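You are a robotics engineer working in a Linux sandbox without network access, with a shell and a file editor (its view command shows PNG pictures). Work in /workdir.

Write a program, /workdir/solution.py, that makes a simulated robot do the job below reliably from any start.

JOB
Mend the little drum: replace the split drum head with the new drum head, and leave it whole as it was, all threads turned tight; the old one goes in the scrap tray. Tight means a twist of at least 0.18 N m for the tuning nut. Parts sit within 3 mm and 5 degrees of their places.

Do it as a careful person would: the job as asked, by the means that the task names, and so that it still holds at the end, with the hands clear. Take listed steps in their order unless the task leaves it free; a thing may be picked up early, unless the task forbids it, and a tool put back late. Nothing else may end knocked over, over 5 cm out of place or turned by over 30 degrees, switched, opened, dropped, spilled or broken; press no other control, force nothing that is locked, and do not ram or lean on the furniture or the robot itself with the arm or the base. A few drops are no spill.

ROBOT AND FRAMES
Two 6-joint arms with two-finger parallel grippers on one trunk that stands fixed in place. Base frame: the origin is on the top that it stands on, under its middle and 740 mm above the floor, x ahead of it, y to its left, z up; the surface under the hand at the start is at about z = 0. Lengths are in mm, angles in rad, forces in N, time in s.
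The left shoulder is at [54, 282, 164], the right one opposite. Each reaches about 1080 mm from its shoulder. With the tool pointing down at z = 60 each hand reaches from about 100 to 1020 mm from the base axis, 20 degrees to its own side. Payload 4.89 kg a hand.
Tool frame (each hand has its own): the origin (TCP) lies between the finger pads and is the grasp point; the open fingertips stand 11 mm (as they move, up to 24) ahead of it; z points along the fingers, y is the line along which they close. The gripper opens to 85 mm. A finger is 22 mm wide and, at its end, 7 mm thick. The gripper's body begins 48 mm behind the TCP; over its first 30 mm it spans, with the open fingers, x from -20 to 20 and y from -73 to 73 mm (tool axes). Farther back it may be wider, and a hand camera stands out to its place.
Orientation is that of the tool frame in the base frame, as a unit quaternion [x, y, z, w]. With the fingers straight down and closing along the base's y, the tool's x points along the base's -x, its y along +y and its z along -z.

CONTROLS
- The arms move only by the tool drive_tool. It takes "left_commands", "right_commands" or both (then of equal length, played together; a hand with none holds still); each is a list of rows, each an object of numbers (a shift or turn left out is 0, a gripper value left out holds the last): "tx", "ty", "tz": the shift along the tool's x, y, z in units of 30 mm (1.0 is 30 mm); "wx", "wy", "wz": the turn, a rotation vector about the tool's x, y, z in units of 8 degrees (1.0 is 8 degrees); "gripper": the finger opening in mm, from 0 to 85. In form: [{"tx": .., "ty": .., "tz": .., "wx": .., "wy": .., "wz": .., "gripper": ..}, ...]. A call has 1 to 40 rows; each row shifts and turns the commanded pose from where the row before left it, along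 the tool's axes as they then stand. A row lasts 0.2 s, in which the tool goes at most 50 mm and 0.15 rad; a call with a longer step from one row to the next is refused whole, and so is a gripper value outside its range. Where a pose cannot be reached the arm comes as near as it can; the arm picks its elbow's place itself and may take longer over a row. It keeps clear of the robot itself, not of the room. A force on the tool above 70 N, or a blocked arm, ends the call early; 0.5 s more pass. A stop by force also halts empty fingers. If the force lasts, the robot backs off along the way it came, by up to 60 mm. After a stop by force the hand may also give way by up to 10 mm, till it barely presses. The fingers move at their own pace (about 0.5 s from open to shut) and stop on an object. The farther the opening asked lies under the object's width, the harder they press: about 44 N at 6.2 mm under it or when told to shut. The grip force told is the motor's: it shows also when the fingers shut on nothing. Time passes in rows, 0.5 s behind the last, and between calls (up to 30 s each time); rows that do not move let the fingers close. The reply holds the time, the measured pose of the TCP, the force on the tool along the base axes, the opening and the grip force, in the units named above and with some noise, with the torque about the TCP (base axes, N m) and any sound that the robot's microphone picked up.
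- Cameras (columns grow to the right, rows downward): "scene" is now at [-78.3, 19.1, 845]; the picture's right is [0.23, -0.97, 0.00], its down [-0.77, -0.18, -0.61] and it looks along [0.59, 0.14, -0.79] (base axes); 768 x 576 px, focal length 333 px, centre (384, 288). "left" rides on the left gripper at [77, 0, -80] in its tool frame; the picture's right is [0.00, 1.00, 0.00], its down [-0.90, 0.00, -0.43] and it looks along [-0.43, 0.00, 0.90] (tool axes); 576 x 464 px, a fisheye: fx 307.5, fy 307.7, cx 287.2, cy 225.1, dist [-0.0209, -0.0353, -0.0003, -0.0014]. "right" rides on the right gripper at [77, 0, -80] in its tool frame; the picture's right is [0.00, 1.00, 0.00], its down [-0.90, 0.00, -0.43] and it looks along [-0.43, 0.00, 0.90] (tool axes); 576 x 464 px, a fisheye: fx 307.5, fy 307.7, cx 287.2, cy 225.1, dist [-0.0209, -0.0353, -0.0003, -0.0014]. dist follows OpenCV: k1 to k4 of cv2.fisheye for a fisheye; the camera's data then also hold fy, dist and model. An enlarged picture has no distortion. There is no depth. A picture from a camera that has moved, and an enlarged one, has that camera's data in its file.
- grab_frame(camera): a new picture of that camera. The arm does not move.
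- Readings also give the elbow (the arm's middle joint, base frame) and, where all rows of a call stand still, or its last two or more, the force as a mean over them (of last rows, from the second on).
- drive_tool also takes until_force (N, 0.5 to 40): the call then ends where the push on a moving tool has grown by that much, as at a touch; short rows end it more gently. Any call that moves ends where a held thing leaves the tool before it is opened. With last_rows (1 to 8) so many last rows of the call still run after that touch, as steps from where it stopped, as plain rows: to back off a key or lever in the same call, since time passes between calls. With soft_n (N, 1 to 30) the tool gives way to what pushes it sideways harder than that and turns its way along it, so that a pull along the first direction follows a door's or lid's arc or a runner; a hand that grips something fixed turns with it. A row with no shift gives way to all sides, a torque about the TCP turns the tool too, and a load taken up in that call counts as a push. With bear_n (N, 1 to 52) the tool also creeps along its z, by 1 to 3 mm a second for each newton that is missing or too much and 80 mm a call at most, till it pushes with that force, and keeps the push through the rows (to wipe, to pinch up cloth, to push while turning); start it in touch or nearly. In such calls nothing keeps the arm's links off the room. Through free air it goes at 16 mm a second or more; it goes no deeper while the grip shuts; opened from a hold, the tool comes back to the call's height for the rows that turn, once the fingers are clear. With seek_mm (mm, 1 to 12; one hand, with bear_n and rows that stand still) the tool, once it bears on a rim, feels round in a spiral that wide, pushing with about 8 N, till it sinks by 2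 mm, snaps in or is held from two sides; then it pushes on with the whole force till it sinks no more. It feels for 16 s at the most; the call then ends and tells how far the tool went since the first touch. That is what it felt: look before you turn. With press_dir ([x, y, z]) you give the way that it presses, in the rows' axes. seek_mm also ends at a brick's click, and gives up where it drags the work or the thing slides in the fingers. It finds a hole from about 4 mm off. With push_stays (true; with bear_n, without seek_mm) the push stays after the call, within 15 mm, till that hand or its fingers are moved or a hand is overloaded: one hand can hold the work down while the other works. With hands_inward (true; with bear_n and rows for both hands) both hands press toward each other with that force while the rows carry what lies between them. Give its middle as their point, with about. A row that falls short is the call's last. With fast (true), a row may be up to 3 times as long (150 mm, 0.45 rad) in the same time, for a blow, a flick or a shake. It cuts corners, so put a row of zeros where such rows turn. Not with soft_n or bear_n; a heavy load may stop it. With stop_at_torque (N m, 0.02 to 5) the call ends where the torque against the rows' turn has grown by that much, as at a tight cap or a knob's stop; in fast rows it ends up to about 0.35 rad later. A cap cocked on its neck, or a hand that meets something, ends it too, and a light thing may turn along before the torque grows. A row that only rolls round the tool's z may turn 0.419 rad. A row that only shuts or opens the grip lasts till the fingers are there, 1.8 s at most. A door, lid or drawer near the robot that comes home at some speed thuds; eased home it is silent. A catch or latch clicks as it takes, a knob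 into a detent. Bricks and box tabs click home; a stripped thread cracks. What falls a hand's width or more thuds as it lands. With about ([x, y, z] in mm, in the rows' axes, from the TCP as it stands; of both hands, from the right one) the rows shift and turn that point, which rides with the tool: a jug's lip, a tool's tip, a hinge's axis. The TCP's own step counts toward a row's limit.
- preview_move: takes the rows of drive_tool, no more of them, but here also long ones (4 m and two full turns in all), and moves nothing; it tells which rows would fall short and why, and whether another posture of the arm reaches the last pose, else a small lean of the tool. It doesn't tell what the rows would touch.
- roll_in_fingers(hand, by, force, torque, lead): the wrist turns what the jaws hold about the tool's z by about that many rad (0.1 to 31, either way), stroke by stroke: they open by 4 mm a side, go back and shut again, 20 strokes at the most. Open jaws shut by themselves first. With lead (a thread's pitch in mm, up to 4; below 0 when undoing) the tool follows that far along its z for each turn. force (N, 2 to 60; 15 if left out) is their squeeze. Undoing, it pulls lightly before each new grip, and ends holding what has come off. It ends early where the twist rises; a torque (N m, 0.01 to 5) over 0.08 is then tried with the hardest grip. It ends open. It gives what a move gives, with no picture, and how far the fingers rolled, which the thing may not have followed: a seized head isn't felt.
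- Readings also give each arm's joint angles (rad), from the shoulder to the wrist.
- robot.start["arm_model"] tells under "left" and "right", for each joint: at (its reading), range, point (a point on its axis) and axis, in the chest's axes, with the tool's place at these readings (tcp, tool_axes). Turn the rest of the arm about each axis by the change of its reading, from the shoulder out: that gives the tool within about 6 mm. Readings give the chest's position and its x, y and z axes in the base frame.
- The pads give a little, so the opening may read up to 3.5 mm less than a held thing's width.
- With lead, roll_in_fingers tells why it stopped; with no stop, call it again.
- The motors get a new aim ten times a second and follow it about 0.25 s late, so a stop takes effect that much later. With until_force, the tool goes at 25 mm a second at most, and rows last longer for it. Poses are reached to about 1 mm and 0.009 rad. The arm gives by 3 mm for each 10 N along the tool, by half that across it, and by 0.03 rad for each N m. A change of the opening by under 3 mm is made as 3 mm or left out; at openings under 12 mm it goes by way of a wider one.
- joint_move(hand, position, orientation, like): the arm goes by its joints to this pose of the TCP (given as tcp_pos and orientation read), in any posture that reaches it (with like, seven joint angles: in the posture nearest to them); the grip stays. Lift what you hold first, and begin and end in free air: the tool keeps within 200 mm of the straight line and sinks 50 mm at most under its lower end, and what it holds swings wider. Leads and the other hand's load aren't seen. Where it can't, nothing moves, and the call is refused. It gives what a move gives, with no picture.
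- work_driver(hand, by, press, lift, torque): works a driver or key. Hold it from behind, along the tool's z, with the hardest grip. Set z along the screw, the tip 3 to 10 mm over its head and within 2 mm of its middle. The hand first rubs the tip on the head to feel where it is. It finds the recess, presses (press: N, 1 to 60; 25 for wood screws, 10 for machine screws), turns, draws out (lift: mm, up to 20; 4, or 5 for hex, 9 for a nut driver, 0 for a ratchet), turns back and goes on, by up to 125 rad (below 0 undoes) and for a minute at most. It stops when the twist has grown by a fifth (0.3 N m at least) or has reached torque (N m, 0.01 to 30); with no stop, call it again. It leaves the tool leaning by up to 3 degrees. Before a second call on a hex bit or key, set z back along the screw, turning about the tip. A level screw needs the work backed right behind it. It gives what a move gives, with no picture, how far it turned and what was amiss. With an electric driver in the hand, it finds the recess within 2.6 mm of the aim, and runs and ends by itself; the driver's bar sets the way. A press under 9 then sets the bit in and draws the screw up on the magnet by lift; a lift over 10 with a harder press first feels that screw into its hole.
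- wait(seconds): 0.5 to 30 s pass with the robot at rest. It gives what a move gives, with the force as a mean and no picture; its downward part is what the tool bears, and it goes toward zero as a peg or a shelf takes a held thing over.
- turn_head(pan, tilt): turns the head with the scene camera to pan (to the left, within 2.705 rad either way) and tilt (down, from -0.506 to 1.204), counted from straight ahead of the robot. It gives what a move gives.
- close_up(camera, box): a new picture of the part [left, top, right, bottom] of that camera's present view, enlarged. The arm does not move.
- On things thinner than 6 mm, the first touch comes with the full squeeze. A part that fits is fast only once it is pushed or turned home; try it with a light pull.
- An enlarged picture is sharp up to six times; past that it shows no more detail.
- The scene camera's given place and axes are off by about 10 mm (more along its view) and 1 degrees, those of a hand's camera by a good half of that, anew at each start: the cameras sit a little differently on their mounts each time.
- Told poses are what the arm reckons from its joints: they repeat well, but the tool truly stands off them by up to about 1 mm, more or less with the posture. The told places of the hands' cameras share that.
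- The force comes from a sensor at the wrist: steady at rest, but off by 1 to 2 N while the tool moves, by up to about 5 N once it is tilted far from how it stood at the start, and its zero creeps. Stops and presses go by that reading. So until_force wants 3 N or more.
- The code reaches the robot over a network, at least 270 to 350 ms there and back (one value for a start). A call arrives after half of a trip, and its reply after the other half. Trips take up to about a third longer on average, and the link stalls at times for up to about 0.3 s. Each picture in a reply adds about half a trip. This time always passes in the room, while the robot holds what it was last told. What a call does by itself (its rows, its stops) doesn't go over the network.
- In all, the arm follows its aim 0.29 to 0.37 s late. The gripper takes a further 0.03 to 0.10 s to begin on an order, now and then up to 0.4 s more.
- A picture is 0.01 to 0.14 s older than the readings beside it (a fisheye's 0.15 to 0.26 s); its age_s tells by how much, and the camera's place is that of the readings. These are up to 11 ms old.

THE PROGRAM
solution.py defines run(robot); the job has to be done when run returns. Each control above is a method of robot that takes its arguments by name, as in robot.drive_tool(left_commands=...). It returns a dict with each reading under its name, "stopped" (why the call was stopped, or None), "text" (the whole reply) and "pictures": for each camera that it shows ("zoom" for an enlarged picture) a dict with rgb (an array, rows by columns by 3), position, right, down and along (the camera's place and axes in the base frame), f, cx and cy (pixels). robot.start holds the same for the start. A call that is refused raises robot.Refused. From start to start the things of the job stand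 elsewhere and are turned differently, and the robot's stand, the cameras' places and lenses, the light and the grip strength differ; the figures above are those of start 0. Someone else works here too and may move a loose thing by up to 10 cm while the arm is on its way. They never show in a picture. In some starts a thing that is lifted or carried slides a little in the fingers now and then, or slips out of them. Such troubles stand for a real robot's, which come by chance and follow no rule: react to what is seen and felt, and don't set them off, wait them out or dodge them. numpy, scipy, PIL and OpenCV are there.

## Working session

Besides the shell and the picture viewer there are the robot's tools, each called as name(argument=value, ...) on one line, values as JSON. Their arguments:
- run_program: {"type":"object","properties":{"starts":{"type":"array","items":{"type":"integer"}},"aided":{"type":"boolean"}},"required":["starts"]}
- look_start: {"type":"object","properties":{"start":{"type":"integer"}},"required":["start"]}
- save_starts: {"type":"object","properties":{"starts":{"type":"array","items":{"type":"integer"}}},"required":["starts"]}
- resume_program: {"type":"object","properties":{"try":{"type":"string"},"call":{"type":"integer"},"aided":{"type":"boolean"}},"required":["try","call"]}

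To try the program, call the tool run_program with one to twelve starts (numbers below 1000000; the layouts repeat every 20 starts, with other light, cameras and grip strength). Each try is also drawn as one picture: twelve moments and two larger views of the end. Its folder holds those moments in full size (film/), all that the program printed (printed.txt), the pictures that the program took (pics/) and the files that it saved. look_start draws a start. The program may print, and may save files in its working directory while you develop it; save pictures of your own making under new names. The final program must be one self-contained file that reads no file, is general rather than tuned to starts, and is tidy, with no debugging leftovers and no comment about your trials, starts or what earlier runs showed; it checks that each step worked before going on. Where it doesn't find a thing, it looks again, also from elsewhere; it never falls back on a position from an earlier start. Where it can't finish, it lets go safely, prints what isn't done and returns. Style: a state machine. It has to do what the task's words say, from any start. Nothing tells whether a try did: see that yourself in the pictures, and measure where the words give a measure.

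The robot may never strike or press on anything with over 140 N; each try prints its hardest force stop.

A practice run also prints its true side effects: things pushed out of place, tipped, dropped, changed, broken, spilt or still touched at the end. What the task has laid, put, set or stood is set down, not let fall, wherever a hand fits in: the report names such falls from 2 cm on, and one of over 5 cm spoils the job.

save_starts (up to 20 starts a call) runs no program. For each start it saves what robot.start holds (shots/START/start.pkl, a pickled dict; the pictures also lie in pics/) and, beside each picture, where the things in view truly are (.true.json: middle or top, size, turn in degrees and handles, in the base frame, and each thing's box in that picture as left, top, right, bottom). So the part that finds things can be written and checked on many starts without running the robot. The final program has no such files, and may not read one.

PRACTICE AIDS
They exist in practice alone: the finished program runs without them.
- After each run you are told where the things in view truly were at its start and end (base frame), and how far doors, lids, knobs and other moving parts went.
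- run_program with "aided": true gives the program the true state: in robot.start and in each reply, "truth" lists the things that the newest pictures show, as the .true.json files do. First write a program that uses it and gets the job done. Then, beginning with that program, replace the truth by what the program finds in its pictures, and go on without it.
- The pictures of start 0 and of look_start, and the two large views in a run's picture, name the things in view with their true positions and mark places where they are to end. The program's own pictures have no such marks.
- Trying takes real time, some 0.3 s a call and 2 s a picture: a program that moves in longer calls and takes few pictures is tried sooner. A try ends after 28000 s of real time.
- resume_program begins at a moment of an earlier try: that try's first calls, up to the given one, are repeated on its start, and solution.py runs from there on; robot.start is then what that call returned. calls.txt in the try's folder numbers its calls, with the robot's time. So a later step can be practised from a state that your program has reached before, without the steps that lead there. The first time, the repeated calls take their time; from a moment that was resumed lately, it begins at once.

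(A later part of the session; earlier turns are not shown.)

View /workdir/runs/016_start0/film.png

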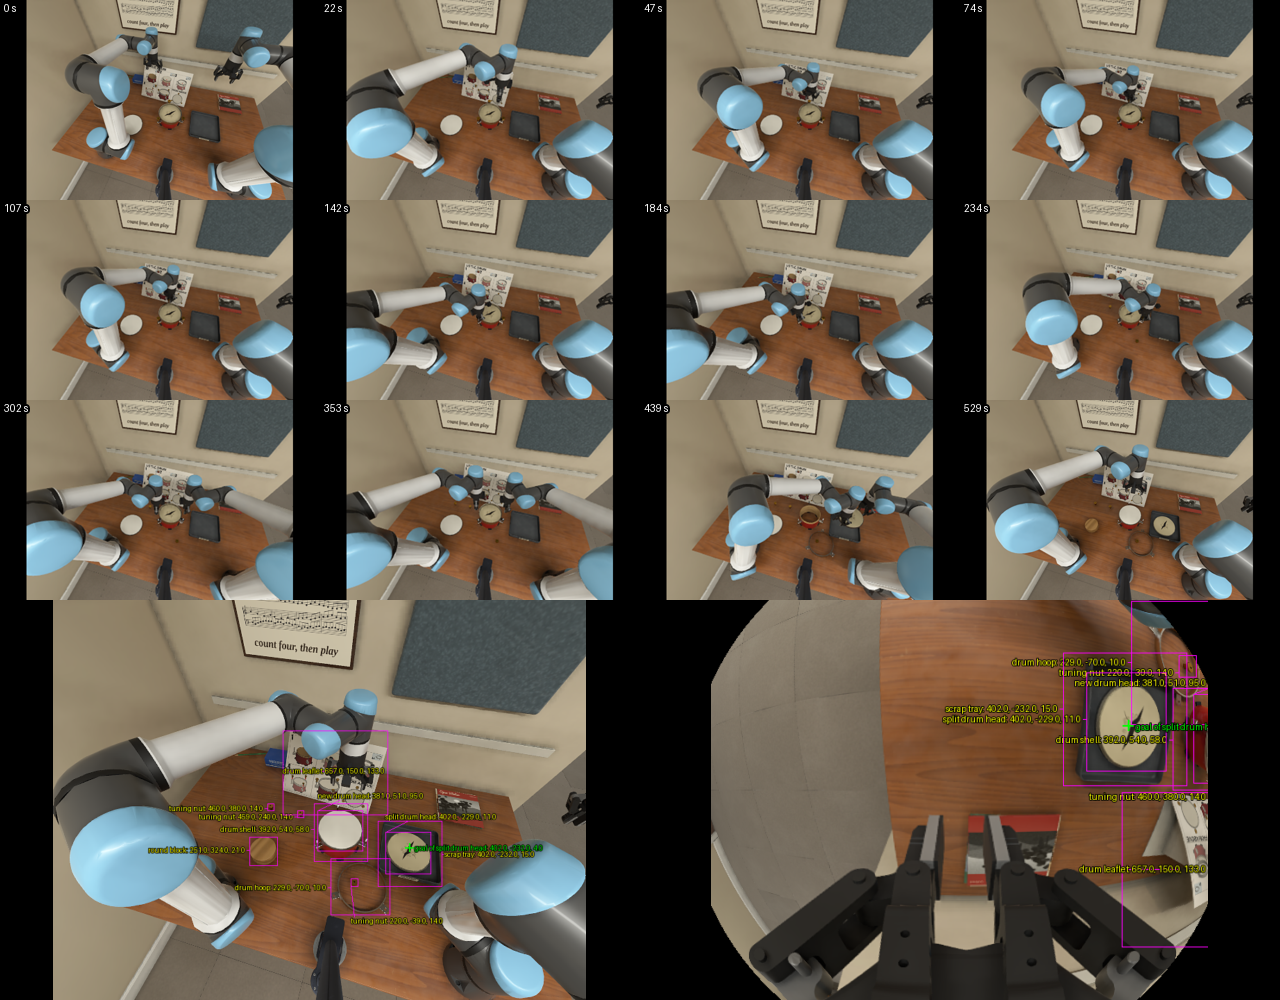

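```bash
cd /workdir; cat > lg.py <<'E'
import sys,re,numpy as np
# lg.py run from_call to_call
run=sys.argv[1]; a,b=int(sys.argv[2]),int(sys.argv[3]) if len(sys.argv)>3 else 10**6
import glob
on=False
for l in open(glob.glob(f'runs/{run}/log.txt')[0]):
    m=re.match(r'(\d+) ',l)
    if m: on=a<=int(m.group(1))<=b
    if not on: continue
    l=re.sub(r' +',' ',l.rstrip()).replace('np.float64','').replace('array','')
    hs=re.findall(r'([lr]) \[([^\]]*)\] F=\[([^\]]*)\] M=\[([^\]]*)\] w=([\d.]+)',l)
    if not hs:
        if not re.match(r'\d+ (close_up|grab_frame) ?$',l): print(l[:230])
        continue
    head=l.split(' '); tag=head[0]+' '+head[2].split('>',1)[-1]
    P=[np.array(h[1].split(),float) for h in hs]; F=[np.array(h[2].split(','),float) for h in hs]; M=[np.array(h[3].split(','),float) for h in hs]
    tail=l.split('w=')[-1].split(' ',1); tail=tail[1][:60] if len(tail)>1 else ''
    tail=tail.replace('stopped in row','ST').replace('(left hand): the force on the tool changed by as mu','force')
    f=lambda v,n=1:' '.join(f'{x:.{n}f}' for x in v)
    if len(hs)==2:
        o=(P[0]-P[1])[:3]; d=np.linalg.norm(o[:2]); o=np.array([o[0],o[1],0])/d; s=np.cross(o,[0,0,1])
        print(tag,'c',f((P[0]+P[1])[:3]/2),f'dz{P[0][2]-P[1][2]:.1f} d{d:.1f} sq',f([F[0]@o,-F[1]@o],0),'side',f([F[0]@s,F[1]@s],0),'up',f([F[0][2],F[1][2]]),'Mo',f([(M[0]+M[1])@o],2),'Ms',f([M[0]@s,M[1]@s],2),tail)
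    else: print(tag,hs[0][0],f(P[0][:3]),f'{P[0][3]:.2f} F',f(F[0]),'M',f(M[0],2),'w',hs[0][4],tail)
E
python3 lg.py 016_start9 105 260
```

```text
105 close_up drum hoo[494, 83, 106]y-95t0 tuning n[540, 500, 14]y-158t0 split dr[481, 85, 95]y-95t0
 = locate [([481.22, 84.16, 116.64]), 0.0, '']
 = see_hoop_on_drum [(0.64), {0: ([585.86, 75.56, 127. ]), 1: ([436.08, 178.97, 127. ]), 2: ([420.92, -1.8 , 127. ])}, {}]
##### hoop_off 105
107 hover>travel l 518.2 85.4 318.2 -0.00 F 0.1 -0.6 -0.4 M 0.10 0.02 0.00 w 85.3 
 = locate [([481.03, 84.09, 116.54]), 0.0, '']
 = see_hoop_on_drum [(0.54), {0: ([585.68, 75.52, 127. ]), 1: ([435.85, 178.87, 127. ]), 2: ([420.73, -1.87, 127. ])}, {}]
 = plan [0.0, ([481.03, 84.09, 96. , 1.49]), ([245. , 35. , 0. , 1.22])]
112 carry>take c 480.5 84.1 156.1 dz1.2 d207.8 sq 0 -0 side 0 -1 up -0.1 0.9 Mo -0.07 Ms -0.00 -0.00 
113 take>settle c 481.0 84.0 156.8 dz-0.6 d208.6 sq -0 0 side 1 -0 up -0.5 0.8 Mo 0.01 Ms 0.03 -0.01 
114 carry>take c 481.6 84.2 123.2 dz-0.1 d208.9 sq 0 -1 side 0 0 up 0.2 1.5 Mo 0.06 Ms -0.03 -0.11 
115 take>settle c 480.6 83.7 122.5 dz0.9 d207.9 sq -0 0 side 0 0 up 0.3 0.5 Mo 0.03 Ms 0.03 0.07 
116 take>settle c 481.1 84.1 122.5 dz-1.4 d209.4 sq 0 0 side -0 0 up 0.2 1.0 Mo -0.01 Ms -0.01 0.07 
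117 carry>take c 481.8 84.0 122.5 dz1.0 d192.7 sq 7 6 side -1 -0 up 0.3 1.8 Mo 0.03 Ms 0.07 0.02 
118 carry>take c 481.8 84.1 122.5 dz1.0 d192.6 sq 11 10 side 1 -1 up -0.3 2.6 Mo 0.01 Ms 0.04 -0.02 
119 take>shift c 481.6 84.2 126.0 dz2.0 d192.1 sq 11 11 side 0 -0 up -1.8 -0.9 Mo 0.05 Ms 0.23 -0.10 
120 take>shift c 481.2 84.0 133.6 dz1.4 d192.5 sq 10 10 side 0 -0 up -1.6 -0.7 Mo -0.00 Ms 0.13 -0.14 
121 take>shift c 481.0 84.0 145.7 dz1.5 d192.3 sq 10 9 side 1 -0 up -2.2 -0.8 Mo 0.09 Ms 0.16 -0.18 
122 take>shift c 481.2 84.0 175.8 dz1.9 d192.3 sq 10 10 side 1 -1 up -2.0 -0.6 Mo 0.06 Ms 0.18 -0.13 
123 tend>shift c 481.9 84.0 176.6 dz1.0 d192.2 sq 13 13 side 1 -1 up -1.6 -0.9 Mo 0.04 Ms 0.17 -0.18 
124 lower>shift c 245.8 34.8 175.8 dz1.4 d192.2 sq 18 18 side 0 1 up -1.0 -0.3 Mo 0.18 Ms 0.19 -0.15 
125 lower>shift c 245.5 35.0 34.2 dz1.6 d192.0 sq 17 18 side -0 0 up -1.6 -0.5 Mo -0.03 Ms 0.29 -0.14 
126 tend>shift c 245.4 35.1 34.2 dz1.4 d192.1 sq 12 13 side 0 -0 up -1.5 -0.2 Mo -0.03 Ms 0.28 -0.14 
127 lower>shift c 245.3 34.2 31.4 dz1.3 d192.2 sq 12 12 side 1 -0 up -0.9 0.0 Mo 0.03 Ms 0.21 -0.12 
128 lower>shift c 245.4 34.8 28.6 dz1.0 d192.1 sq 12 12 side 0 -1 up -0.1 0.0 Mo -0.09 Ms 0.15 -0.10 
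129 lower>shift c 245.6 34.9 26.5 dz1.0 d192.1 sq 12 13 side -0 -0 up 2.3 2.0 Mo 0.06 Ms 0.11 -0.18 
130 carry>release c 246.1 35.0 28.9 dz-0.7 d199.1 sq -0 1 side 0 0 up -0.5 0.4 Mo 0.04 Ms 0.07 0.08 
131 carry>release c 244.8 35.0 55.7 dz0.1 d201.0 sq -0 -0 side 1 1 up -0.4 0.4 Mo 0.20 Ms 0.02 -0.02 
132 carry>release c 244.2 35.1 176.7 dz1.0 d208.7 sq 0 -0 side 1 0 up -1.1 0.5 Mo 0.18 Ms -0.03 -0.03 
133 carry>rest c 350.9 -213.2 287.4 dz-146.5 d707.8 sq 0 -0 side 0 1 up -0.5 0.7 Mo 0.16 Ms -0.03 -0.08 
##### old_head_out 133
135 hover>travel l 438.8 -231.2 290.9 0.00 F 0.2 0.3 -0.4 M -0.03 0.04 -0.01 w 85.3 
136 close_up drum hoo[258, 31, 10]y-110t0 split dr[481, 84, 95]y-95t0
 = see_tray False
138 hover>travel l 518.6 84.9 303.8 -0.00 F 0.1 0.3 -0.7 M -0.03 0.00 0.00 w 85.3 
 = locate [([481.12, 83.9 , 102.22]), (-0.09), '']
 = plan [0.0, ([481.12, 83.9 , 88. , 1.49]), ([ 401.5 , -231. , 4. , 2.24])]
143 carry>take c 481.1 83.8 141.2 dz-0.6 d206.7 sq 0 0 side 1 -0 up 0.1 1.4 Mo 0.02 Ms -0.04 0.04 
144 carry>take c 481.5 84.0 107.7 dz-0.7 d206.7 sq 0 0 side -0 0 up 0.0 0.7 Mo -0.00 Ms -0.01 0.00 
145 take>settle c 480.8 83.5 107.5 dz-0.6 d207.9 sq 0 0 side 0 0 up 0.1 1.4 Mo 0.06 Ms 0.01 0.06 
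146 take>settle c 481.4 83.9 108.2 dz-0.1 d206.6 sq -0 1 side 0 0 up -0.8 0.7 Mo 0.09 Ms 0.07 0.11 
147 carry>take c 481.5 84.0 107.2 dz0.1 d190.6 sq 5 6 side 0 -0 up 0.2 1.1 Mo 0.01 Ms 0.04 -0.01 
148 carry>take c 481.6 84.0 107.2 dz0.2 d190.2 sq 9 10 side 0 0 up 0.4 2.6 Mo 0.09 Ms 0.05 -0.09 
149 take>shift c 481.1 84.0 110.3 dz0.8 d190.0 sq 9 9 side 1 -1 up -1.3 0.1 Mo -0.06 Ms 0.14 -0.10 
150 take>shift c 481.2 84.2 117.8 dz0.6 d190.1 sq 9 9 side -0 0 up -1.7 0.1 Mo -0.01 Ms 0.16 -0.12 
151 take>shift c 481.4 84.2 130.2 dz1.2 d189.9 sq 10 10 side 0 -1 up -0.9 0.2 Mo -0.08 Ms 0.11 -0.07 
152 take>shift c 481.4 83.8 168.3 dz0.2 d190.1 sq 8 8 side 0 -1 up -0.7 -0.1 Mo -0.04 Ms 0.11 -0.12 
153 tend>shift c 481.9 84.5 168.9 dz-0.1 d189.8 sq 11 12 side -0 -0 up -1.0 0.5 Mo -0.01 Ms 0.18 -0.08 
154 lower>shift c 400.9 -230.4 169.4 dz-0.2 d189.5 sq 12 13 side 1 -0 up -0.8 0.5 Mo 0.12 Ms 0.23 -0.12 
155 lower>shift c 401.0 -230.6 33.4 dz-0.2 d189.8 sq 12 11 side 1 -0 up -0.2 0.4 Mo 0.05 Ms 0.19 -0.22 
156 tend>shift c 402.2 -231.0 33.0 dz0.5 d190.2 sq 12 12 side 2 -2 up -0.7 0.6 Mo -0.06 Ms 0.18 -0.10 
157 lower>shift c 402.4 -230.8 30.2 dz0.1 d189.9 sq 11 12 side 1 -2 up -0.5 0.8 Mo -0.03 Ms 0.19 -0.06 
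158 lower>shift c 402.2 -231.2 27.1 dz-0.3 d189.6 sq 12 13 side 2 -2 up -0.1 0.7 Mo -0.03 Ms 0.21 -0.11 
159 lower>shift c 402.1 -231.2 26.5 dz0.7 d189.6 sq 13 11 side 2 -4 up 5.4 8.3 Mo 0.04 Ms 0.17 -0.03 
160 carry>release c 401.9 -230.8 26.9 dz1.1 d199.2 sq -0 -2 side 0 -0 up -0.2 5.3 Mo 0.06 Ms 0.02 0.05 
161 carry>release c 402.0 -231.4 54.2 dz1.5 d199.8 sq -0 -0 side 0 0 up -0.8 0.7 Mo 0.08 Ms 0.07 -0.04 
162 carry>release c 400.9 -230.9 169.9 dz0.1 d206.6 sq -1 -1 side 0 0 up -0.9 1.7 Mo 0.05 Ms 0.13 -0.08 
163 carry>rest c 379.5 -355.1 286.6 dz-144.2 d420.4 sq 0 -0 side 1 0 up -0.9 1.2 Mo 0.20 Ms -0.00 -0.02 
##### old_head_out 163
165 hover>travel l 438.5 -230.6 290.0 -0.00 F 0.1 0.4 -0.6 M -0.05 0.02 -0.01 w 85.3 
166 close_up split dr[403, -234, 11]y-51t0
 = see_tray True
##### new_head_on 166
168 hover>travel l 517.1 83.9 302.1 0.01 F 0.3 0.3 -0.2 M -0.02 0.04 0.00 w 85.3 
 = locate [([480.52, 84.48, 100.51]), (-0.08), '']
171 hover>travel l 469.1 327.2 246.7 -0.00 F 0.4 -0.2 0.0 M 0.06 0.05 0.00 w 85.3 
174 hover>travel l 446.3 327.8 246.3 -0.01 F 0.6 0.4 -0.6 M -0.02 0.09 0.00 w 85.3 
 = locate [([409.39, 328.36, 44.28]), 0.0, '']
 = plan [0.0, ([409.39, 328.36, 30. , 1.27]), ([480.52, 84.48, 88. , 1.49])]
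179 carry>take c 408.5 328.7 82.8 dz3.5 d208.4 sq 0 0 side 0 -0 up 0.1 0.8 Mo 0.02 Ms -0.02 0.00 
180 take>settle c 410.0 327.9 83.8 dz0.2 d206.8 sq 0 -0 side 0 0 up -0.2 0.6 Mo 0.05 Ms 0.01 -0.01 
181 take>settle c 409.4 327.9 83.7 dz0.2 d207.0 sq 0 -1 side 0 -0 up -0.4 0.6 Mo -0.01 Ms -0.06 -0.08 
182 carry>take c 409.9 328.6 49.3 dz-0.1 d208.0 sq 0 0 side 1 0 up 0.4 1.3 Mo 0.08 Ms -0.02 0.02 
183 take>settle c 409.2 328.5 49.1 dz-0.3 d207.8 sq 1 0 side 0 -0 up -0.3 1.2 Mo 0.03 Ms -0.06 0.05 
184 carry>take c 409.5 328.2 49.8 dz0.9 d190.3 sq 5 4 side 0 0 up -0.2 1.3 Mo 0.08 Ms -0.01 -0.07 
185 carry>take c 409.5 328.2 49.6 dz0.5 d190.1 sq 10 10 side 0 0 up -0.1 1.5 Mo 0.16 Ms 0.04 -0.20 
186 take>shift c 409.5 328.1 53.6 dz1.4 d189.9 sq 11 11 side 0 -0 up -0.9 0.2 Mo -0.01 Ms 0.07 -0.10 
187 take>shift c 409.6 328.2 61.6 dz1.4 d190.1 sq 10 11 side 1 -0 up -1.4 0.5 Mo 0.05 Ms 0.14 -0.04 
188 take>shift c 409.1 328.3 73.2 dz1.6 d189.9 sq 11 10 side 1 -0 up -1.7 0.5 Mo 0.06 Ms 0.11 -0.14 
189 take>shift c 408.6 328.5 169.1 dz0.9 d189.9 sq 11 11 side -0 -0 up -1.0 0.3 Mo -0.05 Ms 0.14 -0.14 
190 tend>shift c 409.1 327.8 169.8 dz0.7 d190.0 sq 12 12 side -1 1 up -0.9 0.5 Mo 0.03 Ms 0.12 -0.17 
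191 lower>shift c 480.5 84.2 170.7 dz-1.6 d189.9 sq 12 12 side -1 -0 up -0.6 0.7 Mo -0.09 Ms 0.03 -0.16 
192 lower>shift c 480.4 84.1 134.7 dz-1.4 d189.7 sq 11 11 side 0 -0 up -0.5 -0.3 Mo -0.03 Ms 0.14 -0.15 
193 tend>shift c 480.8 84.5 133.2 dz0.7 d189.7 sq 11 11 side -0 -0 up -0.7 0.2 Mo -0.06 Ms 0.12 -0.10 
194 lower>shift c 481.0 84.3 130.9 dz0.9 d189.5 sq 12 12 side 0 -0 up -1.0 0.7 Mo -0.01 Ms 0.18 -0.18 
195 lower>shift c 481.2 84.0 127.4 dz0.7 d189.8 sq 11 11 side -0 1 up -0.6 1.0 Mo 0.05 Ms 0.13 -0.16 
196 lower>shift c 481.4 84.1 124.2 dz0.9 d189.9 sq 12 12 side -0 0 up -0.3 1.0 Mo -0.01 Ms 0.20 -0.14 
197 lower>shift c 481.3 84.3 121.2 dz0.6 d189.9 sq 13 13 side 0 -0 up -0.5 1.4 Mo -0.02 Ms 0.17 -0.22 
198 lower>shift c 481.3 84.2 118.6 dz1.0 d189.6 sq 13 12 side 0 0 up -0.7 0.6 Mo 0.02 Ms 0.13 -0.19 
199 lower>shift c 481.5 83.9 115.2 dz0.1 d189.6 sq 12 12 side -0 -0 up -0.2 0.4 Mo -0.04 Ms 0.10 -0.09 
200 lower>shift c 481.2 84.2 112.5 dz0.5 d189.5 sq 12 12 side 0 -0 up -0.2 0.7 Mo -0.02 Ms 0.17 -0.12 
201 lower>shift c 481.2 84.2 109.7 dz1.0 d189.7 sq 13 13 side 0 -0 up -0.7 0.5 Mo 0.02 Ms 0.14 -0.07 
202 lower>shift c 481.3 84.4 107.3 dz0.3 d189.8 sq 13 13 side -1 -0 up 1.3 3.6 Mo 0.18 Ms 0.18 -0.10 
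203 carry>release c 480.9 84.1 108.7 dz-0.4 d198.6 sq -0 -1 side 0 -0 up -0.5 0.9 Mo -0.03 Ms 0.04 -0.09 
204 carry>release c 480.4 84.2 136.7 dz0.2 d199.2 sq 0 1 side -0 -0 up -0.7 0.8 Mo -0.06 Ms -0.04 0.08 
205 carry>release c 480.4 84.8 170.2 dz0.0 d208.4 sq 0 0 side 1 -0 up -0.7 0.4 Mo 0.08 Ms -0.02 0.02 
206 carry>rest c 454.8 -185.2 288.4 dz-147.5 d750.6 sq 0 -0 side 1 0 up -1.0 0.6 Mo 0.10 Ms -0.01 -0.02 
##### hoop_on 206
208 hover>travel l 518.3 84.4 305.0 0.00 F 0.6 0.9 -1.0 M -0.11 0.10 -0.02 w 85.3 
209 close_up new drum[481, 84, 95]y-155t0
 = locate [([480.98, 83.62, 102.65]), (-0.09), '']
211 hover>travel l 281.5 35.0 222.9 -0.00 F 0.6 0.1 -0.1 M 0.01 0.09 0.00 w 85.3 
 = locate [([245.86, 34.98, 20.66]), (-0.35), '']
 = plan [0.0, ([245.86, 34.98, 0. , 1.22]), ([480.98, 83.62, 96. , 1.48])]
216 carry>take c 245.6 34.0 60.4 dz0.5 d208.3 sq 1 1 side -0 -0 up 0.2 1.3 Mo -0.07 Ms -0.09 0.14 
217 take>settle c 246.3 35.2 60.1 dz0.5 d208.2 sq 1 0 side 0 -0 up -0.5 1.2 Mo -0.04 Ms -0.06 0.04 
218 take>settle c 245.9 35.0 60.9 dz-0.7 d208.8 sq 1 1 side 0 0 up -0.5 0.7 Mo 0.01 Ms -0.08 0.06 
219 carry>take c 245.5 35.1 26.6 dz-0.8 d209.1 sq 1 1 side -0 0 up 0.3 0.8 Mo 0.01 Ms -0.09 0.09 
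220 take>settle c 246.0 35.2 27.0 dz0.7 d209.0 sq 0 0 side 0 1 up -0.4 0.8 Mo 0.08 Ms -0.04 0.06 
221 take>settle c 245.8 34.6 26.5 dz-0.4 d208.6 sq 1 1 side -0 0 up -0.7 1.4 Mo -0.05 Ms -0.08 0.12 
222 carry>take c 245.8 35.0 26.4 dz-0.2 d192.5 sq 5 7 side 0 0 up -0.4 3.3 Mo 0.04 Ms 0.05 -0.01 
223 carry>take c 245.7 35.1 26.4 dz-0.1 d192.3 sq 12 11 side 1 1 up -0.7 3.9 Mo 0.00 Ms 0.08 -0.02 
224 take>shift c 245.3 35.1 29.1 dz0.6 d192.6 sq 11 11 side -0 -0 up -2.4 1.1 Mo -0.04 Ms 0.09 -0.01 
225 take>shift c 245.8 34.8 37.4 dz1.3 d192.4 sq 11 11 side 0 -0 up -2.6 -0.4 Mo 0.02 Ms 0.14 0.01 
226 take>shift c 245.8 34.7 49.2 dz0.4 d191.9 sq 11 10 side 0 0 up -2.5 -0.5 Mo 0.04 Ms 0.11 -0.14 
227 take>shift c 246.3 34.4 175.1 dz1.0 d192.5 sq 12 12 side 1 -1 up -1.8 -0.2 Mo 0.01 Ms 0.14 -0.03 
228 tend>shift c 245.4 35.0 176.2 dz0.1 d192.4 sq 13 12 side -0 0 up -2.3 0.5 Mo 0.02 Ms 0.12 -0.04 
229 lower>shift c 480.5 84.8 176.2 dz1.1 d192.4 sq 11 11 side -1 -0 up -1.9 -0.1 Mo -0.14 Ms 0.13 -0.10 
230 lower>shift c 481.1 84.8 148.3 dz0.7 d192.2 sq 13 13 side 0 -1 up -1.2 0.1 Mo -0.03 Ms 0.07 -0.17 
231 tend>shift c 480.7 83.3 148.1 dz-0.1 d192.4 sq 12 12 side -0 0 up -0.8 -0.7 Mo 0.02 Ms 0.06 -0.22 
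232 lower>shift c 480.8 83.8 145.4 dz-0.3 d192.2 sq 12 11 side -1 0 up -0.9 -0.7 Mo -0.02 Ms 0.06 -0.22 
233 lower>shift c 480.9 83.9 142.3 dz0.2 d192.6 sq 12 11 side -1 2 up -0.9 -0.3 Mo -0.13 Ms 0.05 -0.13 
234 lower>shift c 480.9 83.8 139.9 dz0.2 d192.2 sq 14 12 side -2 2 up 0.1 0.9 Mo -0.24 Ms 0.08 -0.12 
235 lower>shift c 480.8 83.0 145.2 dz0.1 d192.4 sq 12 12 side -1 0 up -1.3 -0.9 Mo -0.07 Ms 0.08 -0.13 
236 lower>shift c 479.8 85.5 145.1 dz0.2 d192.4 sq 13 12 side 0 -0 up -1.7 -0.6 Mo -0.01 Ms 0.08 -0.15 
237 tend>shift c 479.8 85.5 145.4 dz-0.1 d192.3 sq 13 13 side 1 -0 up -1.2 -0.9 Mo 0.04 Ms 0.05 -0.15 
238 lower>shift c 479.8 85.5 142.5 dz-0.6 d192.3 sq 12 12 side -0 2 up -1.0 -0.3 Mo 0.04 Ms 0.01 -0.19 
239 lower>shift c 480.0 85.3 139.5 dz0.0 d192.3 sq 14 13 side -0 0 up -1.1 0.2 Mo -0.07 Ms 0.01 -0.17 
240 lower>shift c 479.9 85.4 136.2 dz-0.8 d192.1 sq 12 12 side 0 1 up -0.7 -0.6 Mo 0.12 Ms 0.01 -0.15 
241 lower>shift c 479.8 85.1 133.2 dz-1.0 d192.3 sq 13 13 side -0 -0 up -0.8 -0.6 Mo -0.08 Ms -0.00 -0.19 
242 lower>shift c 479.9 85.5 130.6 dz-0.8 d192.3 sq 12 11 side 0 -1 up -0.9 -0.9 Mo -0.17 Ms 0.06 -0.21 
243 lower>shift c 479.9 85.3 135.9 dz-1.0 d192.3 sq 13 12 side -0 -1 up -1.7 -1.0 Mo -0.13 Ms 0.05 -0.23 
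244 lower>shift c 479.3 84.2 136.1 dz-0.6 d192.3 sq 14 10 side 1 1 up -1.6 -2.8 Mo -0.23 Ms 0.00 -0.20 
245 tend>shift c 479.0 84.1 136.4 dz-0.6 d192.2 sq 17 11 side 1 1 up -1.4 -1.4 Mo -0.12 Ms 0.01 -0.21 
246 lower>shift c 478.7 83.8 133.8 dz0.3 d192.2 sq 13 13 side 2 2 up -1.1 -0.4 Mo -0.15 Ms 0.07 -0.15 
247 lower>shift c 478.5 84.0 131.1 dz0.3 d192.0 sq 13 13 side 1 1 up -0.9 -0.3 Mo -0.22 Ms 0.08 -0.22 
248 lower>shift c 478.6 83.8 128.2 dz0.0 d192.4 sq 14 13 side 2 1 up -1.3 0.6 Mo -0.22 Ms 0.08 -0.09 
249 lower>shift c 478.6 83.8 124.9 dz0.3 d192.1 sq 14 12 side 1 3 up -0.8 0.3 Mo -0.11 Ms 0.10 -0.12 
250 lower>shift c 478.6 83.9 124.1 dz0.0 d192.2 sq 14 13 side 0 2 up 4.3 6.5 Mo 0.05 Ms 0.03 -0.13 
251 carry>release c 478.1 83.8 124.5 dz-1.1 d200.6 sq -0 -1 side 0 0 up -0.1 0.8 Mo 0.01 Ms 0.05 -0.07 
252 carry>release c 479.2 83.7 152.0 dz1.0 d200.3 sq 0 0 side 0 0 up -0.7 0.4 Mo 0.05 Ms -0.05 0.02 
253 carry>release c 478.6 83.8 176.4 dz-0.8 d208.9 sq 0 0 side 0 0 up -0.7 1.0 Mo 0.08 Ms -0.02 0.05 
254 carry>rest c 453.5 -186.2 287.4 dz-144.9 d751.1 sq 1 0 side 0 0 up -1.0 1.0 Mo 0.08 Ms -0.07 0.05 
##### nuts_on 254
256 hover>travel l 577.9 500.1 216.7 0.00 F 0.5 0.1 -0.5 M 0.00 0.05 0.00 w 85.0 
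257 close_up new drum[480, 84, 95]y-155t0 drum hoo[492, 83, 108]y-95t2
```

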